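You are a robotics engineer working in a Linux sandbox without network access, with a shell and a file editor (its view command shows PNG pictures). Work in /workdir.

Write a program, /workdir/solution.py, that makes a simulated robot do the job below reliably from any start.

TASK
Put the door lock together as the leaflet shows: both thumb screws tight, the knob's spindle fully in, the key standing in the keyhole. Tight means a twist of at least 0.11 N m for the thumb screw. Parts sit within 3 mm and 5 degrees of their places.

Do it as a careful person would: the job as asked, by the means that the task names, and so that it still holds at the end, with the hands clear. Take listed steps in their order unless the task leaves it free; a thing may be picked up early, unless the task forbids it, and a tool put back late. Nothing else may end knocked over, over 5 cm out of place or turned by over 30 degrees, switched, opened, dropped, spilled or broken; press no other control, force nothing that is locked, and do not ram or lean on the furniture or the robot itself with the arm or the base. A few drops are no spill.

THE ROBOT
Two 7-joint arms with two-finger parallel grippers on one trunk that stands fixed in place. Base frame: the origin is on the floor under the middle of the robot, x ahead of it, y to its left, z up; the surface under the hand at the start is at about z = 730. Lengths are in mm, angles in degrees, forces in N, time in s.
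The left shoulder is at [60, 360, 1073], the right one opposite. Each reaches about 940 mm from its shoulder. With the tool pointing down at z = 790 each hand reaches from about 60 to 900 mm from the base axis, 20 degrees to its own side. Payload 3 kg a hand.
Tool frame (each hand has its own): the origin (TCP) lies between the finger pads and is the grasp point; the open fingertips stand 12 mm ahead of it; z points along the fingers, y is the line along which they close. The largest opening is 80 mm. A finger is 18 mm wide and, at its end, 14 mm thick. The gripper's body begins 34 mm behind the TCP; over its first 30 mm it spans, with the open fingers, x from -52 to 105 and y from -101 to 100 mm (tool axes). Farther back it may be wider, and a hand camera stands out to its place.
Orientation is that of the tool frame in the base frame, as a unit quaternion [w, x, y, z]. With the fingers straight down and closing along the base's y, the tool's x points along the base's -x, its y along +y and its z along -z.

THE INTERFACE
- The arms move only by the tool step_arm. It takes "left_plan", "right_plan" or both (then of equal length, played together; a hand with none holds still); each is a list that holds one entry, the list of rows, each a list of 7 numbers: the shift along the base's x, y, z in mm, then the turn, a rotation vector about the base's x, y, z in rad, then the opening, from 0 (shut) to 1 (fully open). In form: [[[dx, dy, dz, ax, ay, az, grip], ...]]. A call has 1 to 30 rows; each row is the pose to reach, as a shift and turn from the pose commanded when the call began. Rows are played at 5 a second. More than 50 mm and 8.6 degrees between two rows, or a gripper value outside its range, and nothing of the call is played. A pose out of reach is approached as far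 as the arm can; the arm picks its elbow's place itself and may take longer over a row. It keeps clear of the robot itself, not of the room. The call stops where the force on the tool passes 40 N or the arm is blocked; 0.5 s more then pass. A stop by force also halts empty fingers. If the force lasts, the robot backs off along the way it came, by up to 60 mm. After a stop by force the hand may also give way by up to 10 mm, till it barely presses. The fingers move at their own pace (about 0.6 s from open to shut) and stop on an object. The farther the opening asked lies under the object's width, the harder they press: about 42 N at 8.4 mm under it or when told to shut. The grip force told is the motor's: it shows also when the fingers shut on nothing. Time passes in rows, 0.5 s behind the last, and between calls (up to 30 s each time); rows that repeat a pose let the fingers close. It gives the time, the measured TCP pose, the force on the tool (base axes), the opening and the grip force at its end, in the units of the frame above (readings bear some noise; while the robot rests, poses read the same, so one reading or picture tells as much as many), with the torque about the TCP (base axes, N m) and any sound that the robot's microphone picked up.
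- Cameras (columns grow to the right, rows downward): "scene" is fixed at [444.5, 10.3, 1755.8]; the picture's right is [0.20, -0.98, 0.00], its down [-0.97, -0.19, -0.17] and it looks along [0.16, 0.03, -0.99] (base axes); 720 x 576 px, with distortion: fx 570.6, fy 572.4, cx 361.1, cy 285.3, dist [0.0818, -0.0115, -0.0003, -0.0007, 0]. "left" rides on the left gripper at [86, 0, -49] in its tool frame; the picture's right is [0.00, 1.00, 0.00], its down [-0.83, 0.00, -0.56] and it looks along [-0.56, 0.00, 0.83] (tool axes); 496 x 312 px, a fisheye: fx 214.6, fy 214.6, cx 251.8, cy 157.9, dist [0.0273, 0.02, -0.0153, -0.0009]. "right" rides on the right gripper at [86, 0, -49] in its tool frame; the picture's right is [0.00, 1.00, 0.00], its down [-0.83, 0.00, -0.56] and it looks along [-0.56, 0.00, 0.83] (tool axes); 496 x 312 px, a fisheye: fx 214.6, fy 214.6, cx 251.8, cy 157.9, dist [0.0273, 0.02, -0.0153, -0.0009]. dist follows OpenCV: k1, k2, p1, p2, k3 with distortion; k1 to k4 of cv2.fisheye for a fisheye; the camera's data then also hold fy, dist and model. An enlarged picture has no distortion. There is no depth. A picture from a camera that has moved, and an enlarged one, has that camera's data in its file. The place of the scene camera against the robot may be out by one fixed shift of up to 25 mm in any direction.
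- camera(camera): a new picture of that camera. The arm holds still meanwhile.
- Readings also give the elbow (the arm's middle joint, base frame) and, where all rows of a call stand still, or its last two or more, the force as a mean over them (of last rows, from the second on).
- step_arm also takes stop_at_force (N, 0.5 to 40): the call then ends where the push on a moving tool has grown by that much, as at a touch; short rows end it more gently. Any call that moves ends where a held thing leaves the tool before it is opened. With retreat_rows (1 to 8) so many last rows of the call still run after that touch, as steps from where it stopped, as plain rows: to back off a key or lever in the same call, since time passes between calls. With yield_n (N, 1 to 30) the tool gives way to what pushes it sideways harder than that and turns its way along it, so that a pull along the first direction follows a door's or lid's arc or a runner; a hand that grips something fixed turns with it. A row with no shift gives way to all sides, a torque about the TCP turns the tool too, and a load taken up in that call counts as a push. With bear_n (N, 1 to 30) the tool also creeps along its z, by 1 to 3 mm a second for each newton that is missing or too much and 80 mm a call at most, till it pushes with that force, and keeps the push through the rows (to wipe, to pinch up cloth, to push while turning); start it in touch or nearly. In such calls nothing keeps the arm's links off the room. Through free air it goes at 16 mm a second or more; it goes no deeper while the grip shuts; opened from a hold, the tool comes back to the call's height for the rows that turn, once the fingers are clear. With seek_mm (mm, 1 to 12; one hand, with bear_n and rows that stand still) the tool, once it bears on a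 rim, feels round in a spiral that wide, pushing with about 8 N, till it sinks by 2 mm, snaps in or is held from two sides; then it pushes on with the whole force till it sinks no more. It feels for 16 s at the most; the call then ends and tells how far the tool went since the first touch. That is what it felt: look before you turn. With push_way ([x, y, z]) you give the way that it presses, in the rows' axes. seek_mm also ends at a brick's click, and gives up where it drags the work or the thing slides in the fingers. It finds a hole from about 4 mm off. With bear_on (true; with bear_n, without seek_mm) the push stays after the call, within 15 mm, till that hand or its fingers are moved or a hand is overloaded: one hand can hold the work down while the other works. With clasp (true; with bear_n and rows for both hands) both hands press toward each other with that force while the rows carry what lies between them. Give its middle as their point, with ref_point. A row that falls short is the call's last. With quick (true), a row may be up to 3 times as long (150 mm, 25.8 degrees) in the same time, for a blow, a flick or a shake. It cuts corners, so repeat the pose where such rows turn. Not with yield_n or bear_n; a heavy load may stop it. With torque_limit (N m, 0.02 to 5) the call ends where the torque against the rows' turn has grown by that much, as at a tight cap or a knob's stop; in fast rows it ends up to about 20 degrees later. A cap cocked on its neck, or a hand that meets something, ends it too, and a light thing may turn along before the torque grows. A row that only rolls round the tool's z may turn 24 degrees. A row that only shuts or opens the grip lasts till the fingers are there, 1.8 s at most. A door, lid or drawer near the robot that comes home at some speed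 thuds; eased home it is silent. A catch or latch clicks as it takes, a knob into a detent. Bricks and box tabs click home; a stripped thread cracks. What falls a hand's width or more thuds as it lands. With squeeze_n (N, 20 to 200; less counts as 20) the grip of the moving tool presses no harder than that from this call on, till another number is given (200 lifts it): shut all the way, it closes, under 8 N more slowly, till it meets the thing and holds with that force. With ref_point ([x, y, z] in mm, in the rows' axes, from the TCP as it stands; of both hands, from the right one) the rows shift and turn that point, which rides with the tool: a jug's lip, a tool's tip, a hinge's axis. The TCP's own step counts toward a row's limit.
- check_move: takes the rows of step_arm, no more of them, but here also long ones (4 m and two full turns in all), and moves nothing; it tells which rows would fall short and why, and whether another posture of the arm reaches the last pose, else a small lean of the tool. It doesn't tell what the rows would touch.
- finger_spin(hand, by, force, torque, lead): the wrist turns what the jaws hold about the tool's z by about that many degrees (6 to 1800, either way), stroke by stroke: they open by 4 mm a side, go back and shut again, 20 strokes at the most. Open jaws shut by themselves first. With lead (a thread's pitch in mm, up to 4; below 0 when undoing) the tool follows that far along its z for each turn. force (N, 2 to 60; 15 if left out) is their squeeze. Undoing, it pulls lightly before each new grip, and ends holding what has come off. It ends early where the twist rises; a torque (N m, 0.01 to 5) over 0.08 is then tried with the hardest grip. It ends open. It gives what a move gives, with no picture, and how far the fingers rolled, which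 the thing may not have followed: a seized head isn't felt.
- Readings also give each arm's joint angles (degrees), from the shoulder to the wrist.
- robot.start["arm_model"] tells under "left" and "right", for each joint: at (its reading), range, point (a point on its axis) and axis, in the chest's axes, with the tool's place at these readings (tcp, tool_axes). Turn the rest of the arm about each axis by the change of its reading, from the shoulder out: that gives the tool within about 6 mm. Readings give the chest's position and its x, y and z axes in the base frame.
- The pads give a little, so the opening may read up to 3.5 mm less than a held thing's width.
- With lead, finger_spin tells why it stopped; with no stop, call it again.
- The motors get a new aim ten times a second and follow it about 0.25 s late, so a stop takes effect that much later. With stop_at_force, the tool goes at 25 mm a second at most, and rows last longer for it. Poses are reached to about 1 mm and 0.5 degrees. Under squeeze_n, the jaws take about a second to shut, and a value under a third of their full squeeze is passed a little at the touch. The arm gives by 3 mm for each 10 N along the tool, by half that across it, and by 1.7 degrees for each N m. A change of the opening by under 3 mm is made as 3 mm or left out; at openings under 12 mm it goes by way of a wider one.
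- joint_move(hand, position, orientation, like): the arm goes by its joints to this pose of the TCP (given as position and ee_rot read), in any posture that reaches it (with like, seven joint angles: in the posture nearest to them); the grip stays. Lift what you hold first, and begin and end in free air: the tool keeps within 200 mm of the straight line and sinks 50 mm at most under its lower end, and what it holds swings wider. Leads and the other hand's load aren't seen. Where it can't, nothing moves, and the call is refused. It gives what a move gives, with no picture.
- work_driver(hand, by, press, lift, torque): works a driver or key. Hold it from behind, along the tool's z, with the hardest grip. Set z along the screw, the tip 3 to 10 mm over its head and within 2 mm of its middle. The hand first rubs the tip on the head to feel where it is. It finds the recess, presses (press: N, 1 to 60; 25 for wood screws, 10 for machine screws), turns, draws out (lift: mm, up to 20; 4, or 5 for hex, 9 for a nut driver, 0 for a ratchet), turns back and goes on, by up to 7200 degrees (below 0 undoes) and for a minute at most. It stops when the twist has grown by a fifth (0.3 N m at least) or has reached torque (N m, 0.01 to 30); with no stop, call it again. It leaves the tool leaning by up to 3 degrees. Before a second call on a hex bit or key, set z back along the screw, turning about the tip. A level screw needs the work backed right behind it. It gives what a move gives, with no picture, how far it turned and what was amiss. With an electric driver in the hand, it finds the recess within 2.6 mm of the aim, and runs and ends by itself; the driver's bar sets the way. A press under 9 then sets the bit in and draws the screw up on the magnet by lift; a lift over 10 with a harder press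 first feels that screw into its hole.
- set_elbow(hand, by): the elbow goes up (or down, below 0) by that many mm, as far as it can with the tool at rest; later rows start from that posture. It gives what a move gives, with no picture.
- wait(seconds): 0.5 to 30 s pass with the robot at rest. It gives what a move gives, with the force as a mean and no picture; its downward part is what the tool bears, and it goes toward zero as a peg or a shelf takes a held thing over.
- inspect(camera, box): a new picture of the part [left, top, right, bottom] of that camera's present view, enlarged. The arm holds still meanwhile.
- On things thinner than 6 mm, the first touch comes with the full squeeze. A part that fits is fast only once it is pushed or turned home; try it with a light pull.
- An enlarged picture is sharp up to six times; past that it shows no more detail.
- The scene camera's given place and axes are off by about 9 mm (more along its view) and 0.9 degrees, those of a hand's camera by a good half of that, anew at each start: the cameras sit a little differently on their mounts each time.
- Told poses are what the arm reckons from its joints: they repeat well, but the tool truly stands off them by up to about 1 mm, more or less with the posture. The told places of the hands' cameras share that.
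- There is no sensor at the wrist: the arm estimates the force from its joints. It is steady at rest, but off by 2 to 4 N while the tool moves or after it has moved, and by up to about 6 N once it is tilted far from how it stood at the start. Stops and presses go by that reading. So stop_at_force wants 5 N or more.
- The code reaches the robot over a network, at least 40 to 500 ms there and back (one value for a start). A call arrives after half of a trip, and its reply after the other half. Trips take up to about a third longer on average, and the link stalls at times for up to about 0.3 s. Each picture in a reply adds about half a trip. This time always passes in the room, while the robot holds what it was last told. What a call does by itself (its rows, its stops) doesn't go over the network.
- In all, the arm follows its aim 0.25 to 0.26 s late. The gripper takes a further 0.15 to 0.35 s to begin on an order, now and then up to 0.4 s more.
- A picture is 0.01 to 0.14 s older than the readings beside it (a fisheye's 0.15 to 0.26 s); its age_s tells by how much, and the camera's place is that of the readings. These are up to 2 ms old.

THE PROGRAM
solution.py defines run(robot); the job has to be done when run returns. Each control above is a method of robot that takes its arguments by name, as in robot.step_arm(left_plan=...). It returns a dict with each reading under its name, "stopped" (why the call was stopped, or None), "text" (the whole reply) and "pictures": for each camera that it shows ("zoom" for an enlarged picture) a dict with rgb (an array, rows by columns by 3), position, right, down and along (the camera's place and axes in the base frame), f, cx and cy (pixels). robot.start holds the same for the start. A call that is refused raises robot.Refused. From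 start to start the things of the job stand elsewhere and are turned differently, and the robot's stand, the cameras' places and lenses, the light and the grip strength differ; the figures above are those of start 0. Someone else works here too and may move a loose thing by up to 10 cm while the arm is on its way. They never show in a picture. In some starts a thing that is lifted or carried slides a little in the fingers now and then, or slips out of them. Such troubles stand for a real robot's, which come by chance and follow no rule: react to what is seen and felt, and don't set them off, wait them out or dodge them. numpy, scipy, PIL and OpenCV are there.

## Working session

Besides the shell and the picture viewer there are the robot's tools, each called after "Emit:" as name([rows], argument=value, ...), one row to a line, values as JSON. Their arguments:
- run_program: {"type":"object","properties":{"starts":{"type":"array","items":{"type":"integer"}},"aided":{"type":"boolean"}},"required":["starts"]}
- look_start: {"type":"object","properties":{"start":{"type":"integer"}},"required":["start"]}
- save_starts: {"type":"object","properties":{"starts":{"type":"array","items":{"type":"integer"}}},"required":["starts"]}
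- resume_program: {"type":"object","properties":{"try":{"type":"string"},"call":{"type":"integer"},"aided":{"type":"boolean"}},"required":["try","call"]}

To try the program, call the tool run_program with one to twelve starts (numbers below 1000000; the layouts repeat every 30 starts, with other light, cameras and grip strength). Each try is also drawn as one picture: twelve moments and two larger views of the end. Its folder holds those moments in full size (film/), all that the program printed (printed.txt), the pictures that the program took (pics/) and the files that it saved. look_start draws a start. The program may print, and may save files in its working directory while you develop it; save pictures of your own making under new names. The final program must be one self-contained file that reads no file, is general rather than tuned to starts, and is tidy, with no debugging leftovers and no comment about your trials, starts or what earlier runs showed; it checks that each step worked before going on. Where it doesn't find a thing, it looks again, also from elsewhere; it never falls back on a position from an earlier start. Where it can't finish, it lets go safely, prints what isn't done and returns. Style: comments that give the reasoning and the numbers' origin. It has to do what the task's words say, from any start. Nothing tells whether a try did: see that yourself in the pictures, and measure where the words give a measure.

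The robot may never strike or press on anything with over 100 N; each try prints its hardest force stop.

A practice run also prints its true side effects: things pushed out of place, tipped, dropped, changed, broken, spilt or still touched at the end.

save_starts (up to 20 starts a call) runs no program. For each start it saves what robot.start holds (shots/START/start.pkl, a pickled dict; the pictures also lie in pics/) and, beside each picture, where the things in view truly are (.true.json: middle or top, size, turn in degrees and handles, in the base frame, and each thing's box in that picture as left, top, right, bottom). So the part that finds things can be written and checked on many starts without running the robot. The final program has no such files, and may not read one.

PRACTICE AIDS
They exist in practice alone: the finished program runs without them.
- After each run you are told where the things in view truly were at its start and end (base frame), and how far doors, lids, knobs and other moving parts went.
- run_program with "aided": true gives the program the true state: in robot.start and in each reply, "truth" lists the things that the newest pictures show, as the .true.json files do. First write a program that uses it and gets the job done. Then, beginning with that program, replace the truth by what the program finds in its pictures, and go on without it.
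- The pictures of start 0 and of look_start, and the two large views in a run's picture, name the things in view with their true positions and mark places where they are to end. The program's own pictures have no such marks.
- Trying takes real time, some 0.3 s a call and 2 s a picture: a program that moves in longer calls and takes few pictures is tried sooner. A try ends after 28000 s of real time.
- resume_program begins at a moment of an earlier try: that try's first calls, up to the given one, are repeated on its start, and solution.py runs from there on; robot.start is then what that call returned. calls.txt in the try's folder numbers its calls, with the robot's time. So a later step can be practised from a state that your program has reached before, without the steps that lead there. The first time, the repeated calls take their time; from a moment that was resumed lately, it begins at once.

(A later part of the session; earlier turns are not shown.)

```bash
cd /workdir && cat dev/p5_plan.py
```

```text
# ----------------------------------------------------------------------------
# Planning: where the hand has room, and how each part can be taken.
# ----------------------------------------------------------------------------


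class Grasp:
    """A tool pose in the part's frame, the width that it closes on, and how much it is disliked."""

    def __init__(self, T, width, cost=0.0):
        self.T, self.width, self.cost, self.leans = T, width, cost, tilt_of(T) < 175


def pinches(spots, headings, leans=(0, 15, 30, 42, -15, -27)):
    """Grasps at spots (x, y, height of the fingertips, width, cost) for headings (degrees, cost).
    Leaning gains reach; the plug limits it to about 42 degrees, the camera to 27 the other way."""
    grasps = []
    for (x, y, tips, width, cost), (heading, extra), lean in itertools.product(spots, headings, leans):
        pad = hand_at((0, 0, 0), heading, lean) @ pose(z=-5)
        height = tips + TIP * math.cos(math.radians(lean)) + 9 * abs(math.sin(math.radians(lean)))
        grasps.append(Grasp(hand_at((x + pad[0, 3], y + pad[1, 3], height), heading, lean), width,
                            cost + extra + (lean != 0) * 3 + abs(lean) / 10))
    return grasps


class Kind:
    """A sort of thing. keys are the points that have to meet their places when it goes in,
    drops the heights over its seat at which it may be let go, turns the yaws that leave it the same.
    axis is where the upright cylinder stands by which it is held: the pads' grooves pull that straight."""

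    def __init__(self, name, shape, grasps=(), keys=((0, 0, 0),), drops=(0,), turns=(0,), axis=None):
        self.name, self.shape, self.keys, self.drops, self.turns = name, shape, np.array(keys, float), drops, turns
        self.axis = axis
        self.grasps = sorted(grasps, key=lambda grasp: grasp.cost)
        count = np.int32(np.linalg.norm(shape.edges[:, 1] - shape.edges[:, 0], axis=1) / 4) + 2
        skin = np.vstack([np.linspace(a, b, n) for (a, b), n in zip(shape.edges, count)])
        self.skin = skin[np.unique(np.rint(skin / 2), axis=0, return_index=True)[1]]


ALONG = (0, 0), (180, 1)  # closing across a long part, best with the camera over its tail
ACROSS = (90, 0), (-90, 0)
AROUND = [(heading, 0) for heading in range(0, 360, 15)]
KINDS = {kind.name: kind for kind in [
    Kind("case", CASE, pinches([(x, y, 7, 2.8, abs(x) / 20) for x in (0, 20, -20) for y in (-53.6, 53.6)],
                               [(0, 0), (180, 0)]), keys=CASE.points[::40]),
    # In the case only the bolts' noses can be reached; their heads serve for setting them elsewhere.
    Kind("dead bolt", DEAD_BOLT, pinches([(58.5, 0, 2, 27.4, 0), (60, 0, 2, 27.4, 1), (27, 0, 4.5, 27.4, 2),
                                          (-15, 0, 1.2, 20, 9)], ALONG) + pinches([(41.1, 0, 4.5, 37.8, 6)], ACROSS),
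         keys=[(-46, 0, 0), (46, 0, 0)]),
    Kind("lever", LEVER, pinches([(47, 0, -1.2, 21.8, 0), (52, 0, -1.2, 21.8, 1), (47, 0, 0.9, 21.8, 6)], ALONG),
         keys=[(0, 0, 0), (46, 0, 0)], drops=(0.5, 2.5)),
    Kind("latch bolt", LATCH_BOLT, pinches([(34.5, 0, 1.5, 22, 0), (36, 0, 1.5, 22, 2), (4, 0, 2, 22, 2),
                                            (-40, 7.1, 1.5, 7.6, 5)], ALONG), keys=[(-67, 7, 0), (22, 0, 0)]),
    Kind("follower", FOLLOWER, pinches([(0, 0, 5, 17.8, 0), (0, 0, 9.8, 17.8, 1), (0, 0, 12.3, 17.8, 2)], AROUND),
         keys=[(0, -3, 0), (0, 3, 0)], drops=(0, 1.5), axis=(0, 0)),
    Kind("spring", SPRING, pinches([(0, 0, 5, 12.3, 0), (0, 0, 7.5, 12.3, 1), (0, 0, 9.5, 12.3, 2)], AROUND),
         keys=[(-4, 0, 0), (4, 0, 0)], drops=(0.5, 2, 4), axis=(0, 0)),
    # The rose is 39 mm from the cover's middle; closing along that line (at 67 degrees) bears the weight best.
    Kind("cover", COVER, pinches([(*HUB, 6.3, 25.2, 0)], [(67 + turn + off, off ** 2 / 100 + extra) for turn, extra in ((180, 0), (0, 1))
                                                          for off in range(-40, 41, 10)]),
         keys=[(*at, 0) for at in (*BOSSES, PIVOT, SPRING_PIN)], axis=HUB),
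    Kind("thumb screw", SCREW, pinches([(0, 0, 11, 16.1, 0)], AROUND, [0]), turns=range(0, 360, 30),
         axis=(0, 0)),
    Kind("knob", KNOB, [Grasp(hand_at((0, 0, 57), heading, lean) @ pose(z=-3.3), 46.2, (lean != 0) * 3 + abs(lean) / 10)
                        for heading, _ in AROUND for lean in (0, 15, 30, 42, -15, -25, -32, -40)],
         keys=[(-2, 0, 0), (2, 0, 0)], turns=range(0, 360, 90)),
    Kind("key", KEY, pinches([(0, 0, 53, 4, 0)], ACROSS), keys=[(0, 0, 0), (0, -8, 5)]),
    Kind("lever holder", LEVER_HOLDER), Kind("cover holder", COVER_HOLDER), Kind("screw holder", SCREW_HOLDER),
    Kind("leaflet", LEAFLET), Kind("workplace", WORKPLACE), Kind("something", SOMETHING)]}
LOOSE = "dead bolt", "latch bolt", "follower", "spring", "cover", "knob"  # parts that may be set aside


class Thing:
    def __init__(self, name, T):
        self.name, self.kind, self.shape, self.T = name, KINDS[name], KINDS[name].shape, T
        self.seat = None  # its pose in the case's frame, once it is in
        self.cell = 0.5 if self.shape.radius < 100 else 2.0
        self.mapped, self.first, self.maps = None, None, {}

    @property
    def middle(self):
        return apply(self.T, self.shape.middle)

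    @property
    def points(self):
        return apply(self.T, self.kind.skin)

    def depth(self, points, margin):
        """How far the points would have to rise to pass over this thing grown sideways by margin."""
        if self.mapped is not self.T and (self.mapped is None or gap(self.mapped, self.T, self.kind.skin) > 0.2):
            self.first, heights, _ = self.shape.relief(self.T, self.cell, border=22)
            self.mapped, self.maps = self.T, {0: heights}
        if margin not in self.maps:
            disc = cv2.getStructuringElement(cv2.MORPH_ELLIPSE, (2 * math.ceil(margin / self.cell) + 1,) * 2)
            self.maps[margin] = cv2.dilate(self.maps[0], disc)
        heights = self.maps[margin]
        i, j = (np.rint(points[:, :2] / self.cell).astype(int) - self.first).T
        over = (i >= 0) & (j >= 0) & (i < heights.shape[1]) & (j < heights.shape[0])
        return (heights[j[over], i[over]] - points[over, 2]).max(initial=-1e3)


class Move:
    """One arm takes a thing by a grasp, opened to opening, and lets go of it at goal (drop mm above it)."""

    def __init__(self, cost, arm, grasp, opening, goal=None, drop=0):
        self.cost, self.arm, self.grasp, self.opening, self.goal, self.drop = cost, arm, grasp, opening, goal, drop


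class Bench:
    """The table and what is known to be on it."""

    def __init__(self, arms, table):
        self.arms, self.table, self.things = arms, table, []
        self.outline = None  # of the table top
        self.reserved = None  # room in which nothing is to be set down

    def all(self, name):
        return [thing for thing in self.things if thing.name == name]

    def near(self, points, within, skip=()):
        low, high = points[:, :2].min(0), points[:, :2].max(0)
        return [thing for thing in self.things if thing not in skip and
                norm(thing.middle[:2] - np.clip(thing.middle[:2], low, high)) < thing.shape.radius + within]

    def depth(self, points, margin, skip=()):
        """How far the points would have to rise to clear the table and, by margin, all things but skip."""
        return max([self.table - points[:, 2].min()] +
                   [thing.depth(points, margin) for thing in self.near(points, margin, skip)])

    def inset(self, points):
        """How far the points lie inside the table's edge."""
        hull = cv2.convexHull(np.float32(points[:, :2]))[:, 0]
        return min(cv2.pointPolygonTest(self.outline, (float(x), float(y)), True) for x, y in hull)

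    def room(self, T, width, skip, gaps):
        """(cost, opening) for a hand that comes straight down to T around skip, or None if there is no room.
        gaps are the spaces beside each pad to try; tight ones go with small margins and cost more."""
        if tilt_of(T) < 130:
            return None
        body = apply(T, HAND_POINTS)
        for cost, side, margin in zip((0, 1.5, 4), gaps, (4, 2, 1)):
            if (self.depth(apply(T, finger_points(width + 2 * side)), margin, skip) < -0.75
                    and self.depth(body, 2 + 3 * margin, skip) < -1 - margin):
                return cost, width + 2 * side
        return None

    @staticmethod
    def strain(arm, T):
        """The cost of working near the end of the reach (infinite beyond it)."""
        spare = min(arm.spare(T), arm.spare(raised(T, 40)))
        return max(0.0, 15 - spare) / 2 if spare > 1 else math.inf

    def usable(self, thing):
        """The grasps whose fingers meet the thing, as it lies, at the meant faces only."""
        return [grasp for grasp in thing.kind.grasps if tilt_of(thing.T @ grasp.T) >= 130 and thing.depth(
            apply(thing.T @ grasp.T, np.r_[finger_points(grasp.width + 2.6), HAND_POINTS]), 0) < 0]

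    def takes(self, thing, T, grasps, count=None):
        """Ways to take thing where it lies at T, the best first."""
        moves = []
        for grasp in grasps:
            strains = [self.strain(arm, T @ grasp.T) for arm in self.arms]
            room = min(strains) < math.inf and self.room(T @ grasp.T, grasp.width, [thing], (4.5, 3, 2))
            if room:
                moves += [Move(grasp.cost + room[0] + strain, arm, grasp, room[1])
                          for arm, strain in zip(self.arms, strains) if strain < math.inf]
                if count and len(moves) >= count:
                    break
        return sorted(moves, key=lambda move: move.cost)

    def release(self, arm, thing, grasp, goal, drops, gone=()):
        """(cost, drop) of letting go of thing at goal, or None."""
        options = []
        for drop in drops:
            T = raised(goal, drop) @ grasp.T
            strain = self.strain(arm, T)
            room = strain < math.inf and self.room(T, grasp.width, [thing, *gone], (1.5, 1.2, 1))
            if room:
                options.append((strain + room[0] + 0.6 * drop, drop))
        return min(options, default=None)

    def cheapest(self, thing, takes, goals, drops, gone=()):
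        """The best Move that ends at one of the goals, or None."""
        best = None
        for take in takes:
            for goal in goals:
                if best and take.cost >= best.cost:
                    return best
                release = self.release(take.arm, thing, take.grasp, goal, drops, gone)
                if release and (not best or take.cost + release[0] < best.cost):
                    best = Move(take.cost + release[0], take.arm, take.grasp, take.opening, goal, release[1])
        return best

    def free_places(self, thing, rest, around):
        """Poses of thing, lying as rest says, with 12 mm of bare table about it; those near around first."""
        lying = pose(*-apply(rest, thing.shape.middle)[:2]) @ rest
        low, high = self.outline.reshape(-1, 2).min(0), self.outline.reshape(-1, 2).max(0)
        spots = np.mgrid[low[0]:high[0]:30, low[1]:high[1]:30].reshape(2, -1).T
        for x, y in spots[np.argsort(np.linalg.norm(spots - around[:2], axis=1))]:
            centre = np.array([[x, y, self.table + 1]])
            if self.inset(centre) > 25 and self.depth(centre, 20, [thing]) < 0 and min(
                    norm((centre[0] - arm.shoulder)[:2]) for arm in self.arms) < 830:
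                for yaw in range(0, 360, 45):
                    T = pose(x, y, self.table, yaw) @ lying
                    points = apply(raised(T, 1), thing.kind.skin)
                    shadow = points * [1, 1, 0] + [0, 0, self.table + 1]
                    if (self.inset(points) > 15 and self.depth(shadow, 12, [thing]) < 0
                            and not self.covers(thing, T) and not (self.reserved and self.reserved.depth(shadow, 0) > 0)):
                        yield T

    def covers(self, thing, T, others=None):
        """Whether the outline of thing at T goes around the middle of another."""
        hull = cv2.convexHull(np.float32(apply(T, thing.kind.skin)[:, :2]))
        return any(cv2.pointPolygonTest(hull, tuple(map(float, other.middle[:2])), False) > 0
                   for other in others or self.things if other is not thing)

    def detour(self, thing, takes, around, onward):
        """The best Move to a free place on the table. onward(T) tells the cost of going on from there."""
        rests = [np.eye(4)] if tilt_of(thing.T) < 25 else [np.eye(4), pose(z=-self.table) @ thing.T]
        best = None
        for rest in rests:
            found = 0
            for T in itertools.islice(self.free_places(thing, rest, around), 400):
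                later = onward(T) + norm(T[:2, 3] - around[:2]) / 100
                if later < (best.cost if best else math.inf):
                    move = self.cheapest(thing, takes[:16], [T], (0.5, 2.5))
                    if move and (not best or move.cost + later < best.cost):
                        best, move.cost = move, move.cost + later
                found += best is not None
                if found > 40:
                    break
        return best

    def route(self, thing, seats, takes=None):
        """(move, whether it ends at one of the seats): the way there, or else to a place for a better hold."""
        grasps = [grasp for grasp in thing.kind.grasps if not (grasp.leans and thing.kind.axis)]
        takes = self.takes(thing, thing.T, self.usable(thing)) if takes is None else takes
        direct = self.cheapest(thing, [take for take in takes if not (take.grasp.leans and thing.kind.axis)],
                               seats, thing.kind.drops)
        if (direct and direct.cost < 9) or thing.name in ("thumb screw", "key"):
            return direct, True
        endings = []
        for grasp, arm in itertools.product(grasps, self.arms):
            ending = len(endings) < 24 and self.cheapest(thing, [Move(grasp.cost, arm, grasp, 0)], seats, thing.kind.drops)
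            endings += [ending] if ending else []
        endings.sort(key=lambda ending: ending.cost)

        def onward(T):
            least = math.inf
            for ending in endings:
                cost = ending.cost + self.strain(ending.arm, T @ ending.grasp.T)
                room = cost < least and self.room(T @ ending.grasp.T, ending.grasp.width, [thing], (4.5, 3, 2))
                least = min(least, cost + room[0]) if room else least
            return least

        detour = self.detour(thing, takes, (thing.middle + seats[0][:3, 3]) / 2, onward) if endings else None
        if detour and (not direct or detour.cost - takes[0].cost + 5 < direct.cost):
            return detour, False
        return direct, True

    def workplace(self, case):
        """(pose, loose things in the way) for the case: in both arms' reach, with room for the hand about it."""
        floor = cloud(12, (-80, 104, -59, 66, 1), (-80, 104, -59, 66, 1.1))  # the case, and fingers at the noses
        grips = np.array([(*at, 30) for at in (*BOSSES, HUB, KEYHOLE, (87, -13), (87, 34))])
        others = [thing for thing in self.things if thing is not case and thing.seat is None]
        # The palm passes 48 mm over the table and reaches 116 mm from the TCP.
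        tall = [(thing, thing.points[thing.points[:, 2] > self.table + 48][::3, :2]) for thing in others]
        places = [case.T] + [pose(x, y, self.table, yaw) for x in range(540, 740, 12)
                             for y in range(-180, 181, 15) for yaw in range(0, 360, 30)]
        ranked = []
        for T in places:
            spare = min(798 - np.linalg.norm(apply(T, grips)[:, :2] - arm.shoulder[:2], axis=1).max() for arm in self.arms)
            if spare > 0:
                ranked.append((max(0, 30 - spare) / 3 + (T is not case.T) * (4 + norm(T[:2, 3] - case.T[:2, 3]) / 100), T))
        best, takes = (math.inf, None, []), self.takes(case, case.T, case.kind.grasps)[:10]
        for cost, T in sorted(ranked, key=lambda entry: entry[0]):
            if cost >= best[0]:
                break
            cost += max(0, 20 - self.inset(apply(T, floor[:, :] * [0.95, 0.9, 1]))) ** 2 / 20
            apart = {thing: cdist(apply(T, grips)[:, :2], top).min(1) for thing, top in tall if len(top)}
            cramped = {thing: max(0, 135 - d.min()) / 4 if d[:2].min() > 112 else math.inf for thing, d in apart.items()}
            cost += sum(value for thing, value in cramped.items() if thing.name != "knob")
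            if cost < best[0]:
                blocking = [thing for thing in self.near(apply(T, floor), 10, [case])
                            if thing in others and thing.depth(apply(T, floor), 8) > 0]
                blocking += [thing for thing, value in cramped.items() if thing.name == "knob" and value > 3]
                cost += sum(8 if thing.name in LOOSE else math.inf for thing in set(blocking))
                if cost < best[0] and (T is case.T or self.cheapest(case, takes, [T], [0], blocking)):
                    best = cost, T, list(dict.fromkeys(blocking))
        return best[1:]
```

```bash
cd /workdir && cat dev/p6_find.py
```

```text
# ----------------------------------------------------------------------------
# Getting about, and finding things on the table.
# ----------------------------------------------------------------------------

SURE = 0.42  # a fit with less support than this is not trusted
LEVEL = (2, 2, 0.7, 0.3, 0.3, 2)  # how far off a level thing may be where a chart puts it
ASKEW = (3, 3, 5, 6, 6, 2.5)  # and one that may lean on another
# The knob on its side rests on its dome and on the spindle's end.
KNOB_LYING = pose(z=23.1, pitch=70.5) @ pose(z=-57)
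# How each thing usually lies: (pose over the table, how far off that may be).
USUAL = {"lever": [(pose(z=20), LEVEL)], "thumb screw": [(pose(z=27), LEVEL)], "key": [(pose(z=6), LEVEL)],
         "cover": [(pose(z=12), ASKEW), (pose(), LEVEL)], "knob": [(pose(), LEVEL), (KNOB_LYING, ASKEW)]}
# The holders' places for their parts.
SLOTS = {"screw holder": [("thumb screw", pose(-75, 0, 27)), ("thumb screw", pose(-30, 0, 27)), ("key", pose(15, 0, 6))],
         "lever holder": [("lever", pose(x, -30.3, 20, 90)) for x in (-55, 0, 55)]}
AREA = 480, 1000, -680, 680  # the part of the room that the hands reach


def tumbled(kind):
    """The ways in which a thing can come to rest: on a face of its hull that lies under its middle."""
    hull, middle, downs = ConvexHull(kind.shape.points), kind.skin.mean(0), [np.array([0, 0, -1])]
    depths = -(hull.equations @ np.r_[middle, 1])
    for k in np.argsort(depths):
        down = hull.equations[k, :3]
        if (hull.equations @ np.r_[middle + depths[k] * down, 1]).max() < 0.3:
            if len(kind.turns) > 1:
                down = np.array([math.hypot(*down[:2]), 0, down[2]])
            if max(down @ other for other in downs) < 0.9:
                downs.append(down)
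                T = np.eye(4)
                T[:3, :3] = Rotation.align_vectors([[0, 0, -1]], [down])[0].as_matrix()
                yield raised(T, -apply(T, kind.shape.points)[:, 2].min())


def fill(chart, points, margin, value):
    """Allows or forbids the chart's cells within margin of the points' hull."""
    mask = np.zeros(chart.allowed.shape, np.uint8)
    hull = cv2.convexHull(np.int32(np.rint((points[:, :2] - chart.origin) / chart.CELL)))
    cv2.fillConvexPoly(mask, hull, 1)
    if margin:
        cv2.polylines(mask, [hull], True, int(margin > 0), 2 * round(abs(margin) / chart.CELL))
    chart.allowed[mask > 0] = value


def table_outline(chart):
    """The hull of the large patches of wood."""
    wood = chart.level(2)[-1]
    wood = cv2.morphologyEx(np.uint8(cv2.blur(np.float32(wood), (5, 5)) > 70), cv2.MORPH_OPEN, np.ones((9, 9)))
    patches = cv2.findContours(cv2.morphologyEx(wood, cv2.MORPH_CLOSE, np.ones((3, 3))), cv2.RETR_EXTERNAL,
                               cv2.CHAIN_APPROX_SIMPLE)[0]
    largest = max(map(cv2.contourArea, patches))
    cells = np.vstack([patch for patch in patches if cv2.contourArea(patch) > 0.3 * largest])
    return cv2.convexHull(np.float32(cells * chart.CELL + chart.origin))


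def find_leaflet(chart, outline):
    """The leaflet stands at the back and faces the robot; its foot is all that is needed."""
    chart.allowed[:] = False
    fill(chart, outline[:, 0], 0, True)
    chart.allowed[:, :chart.size[0] // 2] = False
    foot = Shape(grey=[placed(pose(roll=90), prism([(0, 0), (11, 0), (11, 30)], -210, 210))])
    T = chart.candidates(foot, pose(), 1, 3, (-45, 45))[0][1]
    return measure(LEAFLET, T, chart.views, (3, 10, 0.1, 0.1, 0.1, 1), frame=T).T


def mounting_from(arm, pads, cases, table):
    """The camera's mounting, and the case's pose, that explain these (view, fit) pairs best.
    The fingers, whose place in the tool is known, fix its shift; the case, which has to
    stay where it is when seen from all sides, fixes its turn."""
    old, case = arm.mounting, cases[0][1].T if cases else np.eye(4)
    # No fit is taken for better than the arm's own reckoning: 0.15 mm between postures.
    sights = [(view, fit, frame, np.linalg.cholesky(np.linalg.inv(
        np.linalg.inv(fit.information + 1e-3 * np.eye(6)) + np.diag(np.repeat(floor, 3) ** 2))).T)
        for group, frame, floor in ((pads, MOUNT, (0.05, 0.03)), (cases, pose(*apply(case, CASE.middle)), (0.15, 0.05)))
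        for view, fit in group]

    def lying(x):
        return pose(*case[:2, 3], table) @ nudge(x[6:]) @ pose(yaw=yaw_of(case))

    def misfit(x):
        rows = [x / [4, 4, 7, 0.35, 0.35, 0.35, 50, 50, 2, 0.15, 0.15, 20]]
        for view, fit, frame, root in sights:
            seen = view.told @ old @ inv(view.told @ nudge(x[:6])) @ (np.eye(4) if frame is MOUNT else lying(x))
            rows.append(root @ twist(inv(frame) @ seen @ inv(fit.T) @ frame))
        return np.concatenate(rows)

    x = least_squares(misfit, np.r_[twist(old), np.zeros(6)], loss="soft_l1").x
    return nudge(x[:6]), lying(x)


class Motion:
    """Moves one hand at a time over what stands on the table."""

    def __init__(self, robot):
        self.robot = robot
        self.arms = [Arm(robot, "left"), Arm(robot, "right")]
        self.bench = Bench(self.arms, 730.0)

    def park(self, arm):
        """Out of the other arm's way and out of its pictures."""
        goal = hand_at((470, arm.side * 480, 1060), -arm.side * 60)
        if gap(arm.T, goal, FINGER_POINTS) > 10:
            self.travel(arm, goal)

    def use(self, arm):
        for other in self.arms:
            if other is not arm:
                self.park(other)

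    def travel(self, arm, goal, opening=None):
        """Up, across and down to goal. A load stays low, so that it would not fall far."""
        points, skip = arm.outline(), [arm.load]
        height = max(T[2, 3] + self.bench.depth(apply(T, points), 20, skip) + 15
                     for T in [arm.T, *arm.between(arm.T, goal, 15)])
        start, end = (arm.within_reach(raised(T, max(0, height - T[2, 3]))) for T in (arm.T, goal))
        arm.opening = opening or arm.opening
        arm.reach(start, end, goal, step=30 if arm.load else 45)


class Sight(Motion):
    """Finds out where things are."""

    def __init__(self, robot):
        super().__init__(robot)
        self.case = None

    def occluders(self, points, skip):
        return [(other.shape, other.T) for other in self.bench.near(points, 90, [skip])]

    def locate(self, thing, views, spread, tries=2):
        """Measures a thing anew; tells whether the views showed it."""
        fit = measure(thing.shape, thing.T, views, spread, self.occluders(thing.points, thing), tries=tries)
        if fit.support > SURE:
            self.settle(thing, fit.T)
        return fit.support > SURE

    def lock(self):
        """What shows of the lock: the case, till the cover is on."""
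        return next((cover for cover in self.bench.all("cover") if cover.seat is not None), self.case)

    def settle(self, thing, T):
        """Notes a thing's pose. What has been put together moves as one."""
        thing.T = T
        if thing is self.lock():
            self.case.T = T if thing is self.case else T @ inv(thing.seat)
            for part in self.bench.things:
                if part.seat is not None:
                    part.T = self.case.T @ part.seat

    def stands(self, arm, point, headings, distance):
        """For each heading (from the way that the arm points) a free pose whose camera has the point before it."""
        azimuth = arm.roll(pose(*point) @ DOWN)[1]
        for heading in headings:
            # From straight above if the reach allows; else more and more from the side.
            for lean, row, far in ((23, -0.2, 1), (34, 0, 1), (0, -0.2, 1), (0, 0.1, 1.15), (-18, 0.1, 1.3), (-25, 0.1, 1.7)):
                T = hand_at((0, 0, 0), azimuth + heading, lean)
                T = pose(*(point - apply(T @ MOUNT, far * distance * np.array([0, row, 1])))) @ T
                # 100 mm over the table is above the key, the tallest part.
                if (arm.spare(T) > 5 and T[2, 3] > self.bench.table + 100
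                        and self.bench.depth(apply(T, arm.outline()), 25) < -15):
                    yield T
                    break

    def nearer_arm(self, point):
        return min(self.arms, key=lambda arm: norm(point - arm.shoulder))

    def close_views(self, points, count=1, distance=200, arm=None, widest=0.7):
        """Pictures of these points from count sides."""
        middle = (points.min(0) + points.max(0)) / 2
        arm, views = arm or self.nearer_arm(middle), []
        self.use(arm)
        headings = -arm.side * np.array([0, 180, 90, -90, 135, 45])
        for T in itertools.islice(self.stands(arm, middle, headings, distance), count):
            self.travel(arm, T, OPEN)
            views += arm.look(points, widest)
        return views

    def survey(self, arm, x=650):
        """The arm's half of the table from two stands 400 mm above it, the camera looking straight down."""
        self.use(arm)
        views, T = [], hand_at((0, 0, 0), 180, 34.2)
        for y in (420, 140):
            self.travel(arm, pose(*(np.array([x, arm.side * y, self.bench.table + 400]) - apply(T, MOUNT[:3, 3]))) @ T, OPEN)
            views += [arm.window(np.array(middle), 0.33) for middle in itertools.product((-0.3, 0.3), (-0.5, 0.1))]
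        arm.wood = np.median(np.vstack([hues(view.tone[::8, ::8]).reshape(-1, 2) for view in views]), 0)
        return views

    def see_fingers(self, arm):
        """A first calibration of the camera on the hand's own fingers; gives the views and their fits."""
        self.travel(arm, hand_at((600, arm.side * 430, 1000), 0))
        shots = []
        for width in (20, 50, 80):
            arm.open_to(width)
            view = arm.own_view(arm.look(apply(arm.T, np.r_[finger_points(width + 8), [(15, 0, -36)]]), 2)[0])
            view.blockers = []
            solids = [placed(T, solid) for T in finger_poses(arm.width) for solid in FINGER]
            shots.append((view, Shape(grey=[*solids, PALM_SOLID])))
        for spread in ((3.5, 3.5, 7, 0.3, 0.3, 0.3), (1, 1, 1.5, 0.3, 0.3, 0.3)):
            pads = [(view, measure(shape, np.eye(4), [view], spread, frame=MOUNT)) for view, shape in shots]
            arm.mounting = mounting_from(arm, pads, [], 0)[0]
        return shots

    def calibrate(self, arm, shots):
        """Completes the camera's calibration on the case, seen from three sides."""
        views = self.close_views(self.case.points, 3, 215, arm)
        for spread in ((3, 3, 2, 0.5, 0.5, 1.5), (0.8, 0.8, 0.8, 0.4, 0.4, 0.5)):
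            pads = [(view, measure(shape, np.eye(4), [view], (1, 1, 1.5, 0.3, 0.3, 0.3), frame=MOUNT)) for view, shape in shots]
            cases = [(view, measure(CASE, self.case.T, [view], spread, tries=3)) for view in views]
            cases = [(view, fit) for view, fit in cases if fit.support > SURE]
            if not cases:
                return False
            arm.mounting, self.case.T = mounting_from(arm, pads, cases, self.bench.table)
        return len(cases) > 1

    def open_chart(self, views, area=AREA, skip=None):
        """A chart in which the table's free parts are allowed."""
        chart = Chart(views, self.bench.table, area)
        self.mask(chart, skip)
        return chart

    def mask(self, chart, skip=None, only=None):
        chart.allowed[:] = False
        fill(chart, self.bench.outline[:, 0], 4, True)
        for thing in self.bench.things:
            if thing is not skip and (only is None or thing.name in only):
                fill(chart, thing.points, 0, False)

    def sightings(self, chart, name, rests, count, thing=None):
        """(score, pose, spread) of the likeliest places of a thing, the best first. The score adds
        the match in the chart to the share of its edges that the pictures themselves show."""
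        shape, found = KINDS[name].shape, []
        for rest, spread in rests:
            rolls = tilt_of(rest) < 5 and name in ("thumb screw", "knob")
            for match, T in chart.candidates(shape, rest, count, 3 if spread is ASKEW else 1, (0, 1 if rolls else 360)):
                others = self.occluders(apply(T, shape.points), thing)
                fit = measure(shape, T, chart.views, spread, others)
                if spread is ASKEW:
                    fit = measure(shape, fit.T, chart.views, np.multiply(spread, 0.4), others)
                found.append((match + fit.support, fit.T, spread))
        return sorted(found, key=lambda entry: -entry[0])

    def confirm(self, name, sightings, thing=None, sides=1):
        """The pose of that sighting which a close look bears out best, or None."""
        shape, best = KINDS[name].shape, Fit(None, SURE + 0.12, None, 0)
        twins = [other for other in self.bench.all(name) if other is not thing]
        sightings = [entry for entry in sightings if entry[0] > 0.65 and all(
            norm(apply(entry[1], shape.middle) - other.middle) > 6 for other in twins)]
        for _, T, spread in sightings[:4]:
            if best.support < 0.68:
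                points = apply(T, shape.points)
                views = self.close_views(np.r_[points - 12, points + 12], sides)
                others = self.occluders(points, thing)
                fit = measure(shape, T, views, np.multiply(spread, 0.7), others, tries=3)
                if spread is ASKEW:
                    fit = measure(shape, fit.T, views, np.multiply(spread, 0.3), others)
                if name in ("follower", "spring"):
                    fit = best_yaw(shape, fit.T, views, others)
                best = max(best, fit, key=lambda entry: entry.support)
        return best.T

    def add(self, name, T):
        self.bench.things.append(Thing(name, T))
        return self.bench.things[-1]

    def find_holder(self, chart, name):
        """Wood on wood shows poorly, so a holder is told by the parts that it carries."""
        part, slots = SLOTS[name][0][0], [T for kind, T in SLOTS[name] if kind != "key"]
        shape, holder = KINDS[part].shape, KINDS[name].shape
        if part == "lever":
            guesses = [T @ inv(slot) for _, T, _ in self.sightings(chart, part, USUAL[part], 4)[:2] for slot in slots]
        else:
            guesses = [T @ pose(yaw=turn) for _, T, _ in self.sightings(chart, name, [(pose(), LEVEL)], 3) for turn in (0, 180)]
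        scored = []
        for T in guesses:
            fit = measure(holder, T, chart.views, (2, 2, 0.3, 0.1, 0.1, 1), [(shape, T @ slot) for slot in slots])
            fits = [measure(shape, fit.T @ slot, chart.views, LEVEL, [(holder, fit.T)]) for slot in slots]
            scored.append((fit.support + 2 * np.mean([f.support for f in fits]), fit.T, [f.T for f in fits]))
        _, T, poses = max(scored, key=lambda entry: entry[0])
        self.add(name, T)
        for (kind, slot), found in itertools.zip_longest(SLOTS[name], poses):
            self.add(kind, T @ slot if found is None else found)

    def find_cover_holder(self, chart):
        """It may lie mostly under the cover. What the cover hides then speaks neither for nor against a place."""
        cover = self.bench.all("cover")[0]
        chart.allowed[:] = False
        fill(chart, cover.points, 8, True)
        hidden = chart.allowed.copy()
        self.mask(chart)
        for maps in (chart.level(height) for height in range(2, 20, 4)):
            maps[:, hidden] = maps[:, chart.allowed].mean(1)[:, None]
        self.mask(chart, cover)
        # Only the holder can keep all of the cover off the table.
        if cover.points[:, 2].min() > self.bench.table + 12:
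            chart.allowed[:] = False
            fill(chart, cover.middle[None], 60, True)
        fits = [measure(COVER_HOLDER, T, chart.views, LEVEL, self.occluders(apply(T, COVER_HOLDER.points), None))
                for _, T in chart.candidates(COVER_HOLDER, pose(), 12)]
        self.add("cover holder", max(fits, key=lambda fit: (fit.support - 0.2) * math.sqrt(fit.count)).T)

    def find_case(self, views):
        chart = Chart(views, self.bench.table, AREA)
        self.bench.things, self.bench.outline = [], table_outline(chart)
        self.add("leaflet", find_leaflet(chart, self.bench.outline))
        # Till the cameras are calibrated, their pictures do not agree; so each is searched alone.
        found = [entry for arm in self.arms for entry in self.sightings(
            self.open_chart([view for view in views if view.arm is arm]), "case", [(pose(), LEVEL)], 2)]
        return [T for _, T, _ in sorted(found, key=lambda entry: -entry[0])]

    def find_parts(self, views):
        """All things but the case, the large and plain ones first, so that they are not taken for small ones."""
        chart = self.open_chart(views)
        self.add("cover", self.sightings(chart, "cover", USUAL["cover"], 3)[0][1])
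        for name in SLOTS:
            self.mask(chart)
            self.find_holder(chart, name)
        for name in ("knob", "dead bolt", "latch bolt", "follower", "spring"):
            # A bolt may lie half under the cover.
            self.mask(chart, self.bench.all("cover")[0] if "bolt" in name else None)
            T = self.confirm(name, self.sightings(chart, name, USUAL.get(name, [(pose(), LEVEL)]), 5))
            if T is not None:
                self.add(name, T)
        self.find_cover_holder(chart)

    def overview(self, point):
        """A chart's worth of pictures of the 170 mm around point, from two sides."""
        ring = np.c_[circle(170, *point[:2]), np.full(20, self.bench.table)]
        area = np.c_[np.mgrid[-3:4, -3:4].reshape(2, -1).T * 55 + point[:2], np.full(49, self.bench.table)]
        views = self.close_views(np.r_[ring, area], 2, 330, widest=0.36)
        return views, (point[0] - 180, point[0] + 180, point[1] - 180, point[1] + 180)

    def search(self, name, thing=None):
        """Looks for a thing that was not found, or has been moved or dropped: near its last place, then all over
        the table from other stands than at first; on the bare table, then on top of other things."""
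        free = [*USUAL.get(name, []), *([(pose(), LEVEL)] if name not in ("cover", "knob") else [])]
        if name not in ("case", "cover", "knob"):
            free += [(rest, ASKEW) for rest in tumbled(KINDS[name])]
        for near in (True, False) if thing else (False,):
            views, area = self.overview(thing.middle) if near else (
                [view for arm in self.arms for view in self.survey(arm, 700)], AREA)
            chart = self.open_chart(views, area, thing)
            T = self.confirm(name, self.sightings(chart, name, free, 3, thing), thing, 2)
            if T is None and name != "case":
                self.mask(chart, only=["leaflet"])
                perched = [(raised(rest, height), ASKEW) for rest, _ in free if rest[2, 3] < 6 or tilt_of(rest) > 5
                           for height in (9, 23)]
                T = self.confirm(name, self.sightings(chart, name, free + perched, 2, thing), thing, 2)
            if T is not None:
                return T
        return None
```

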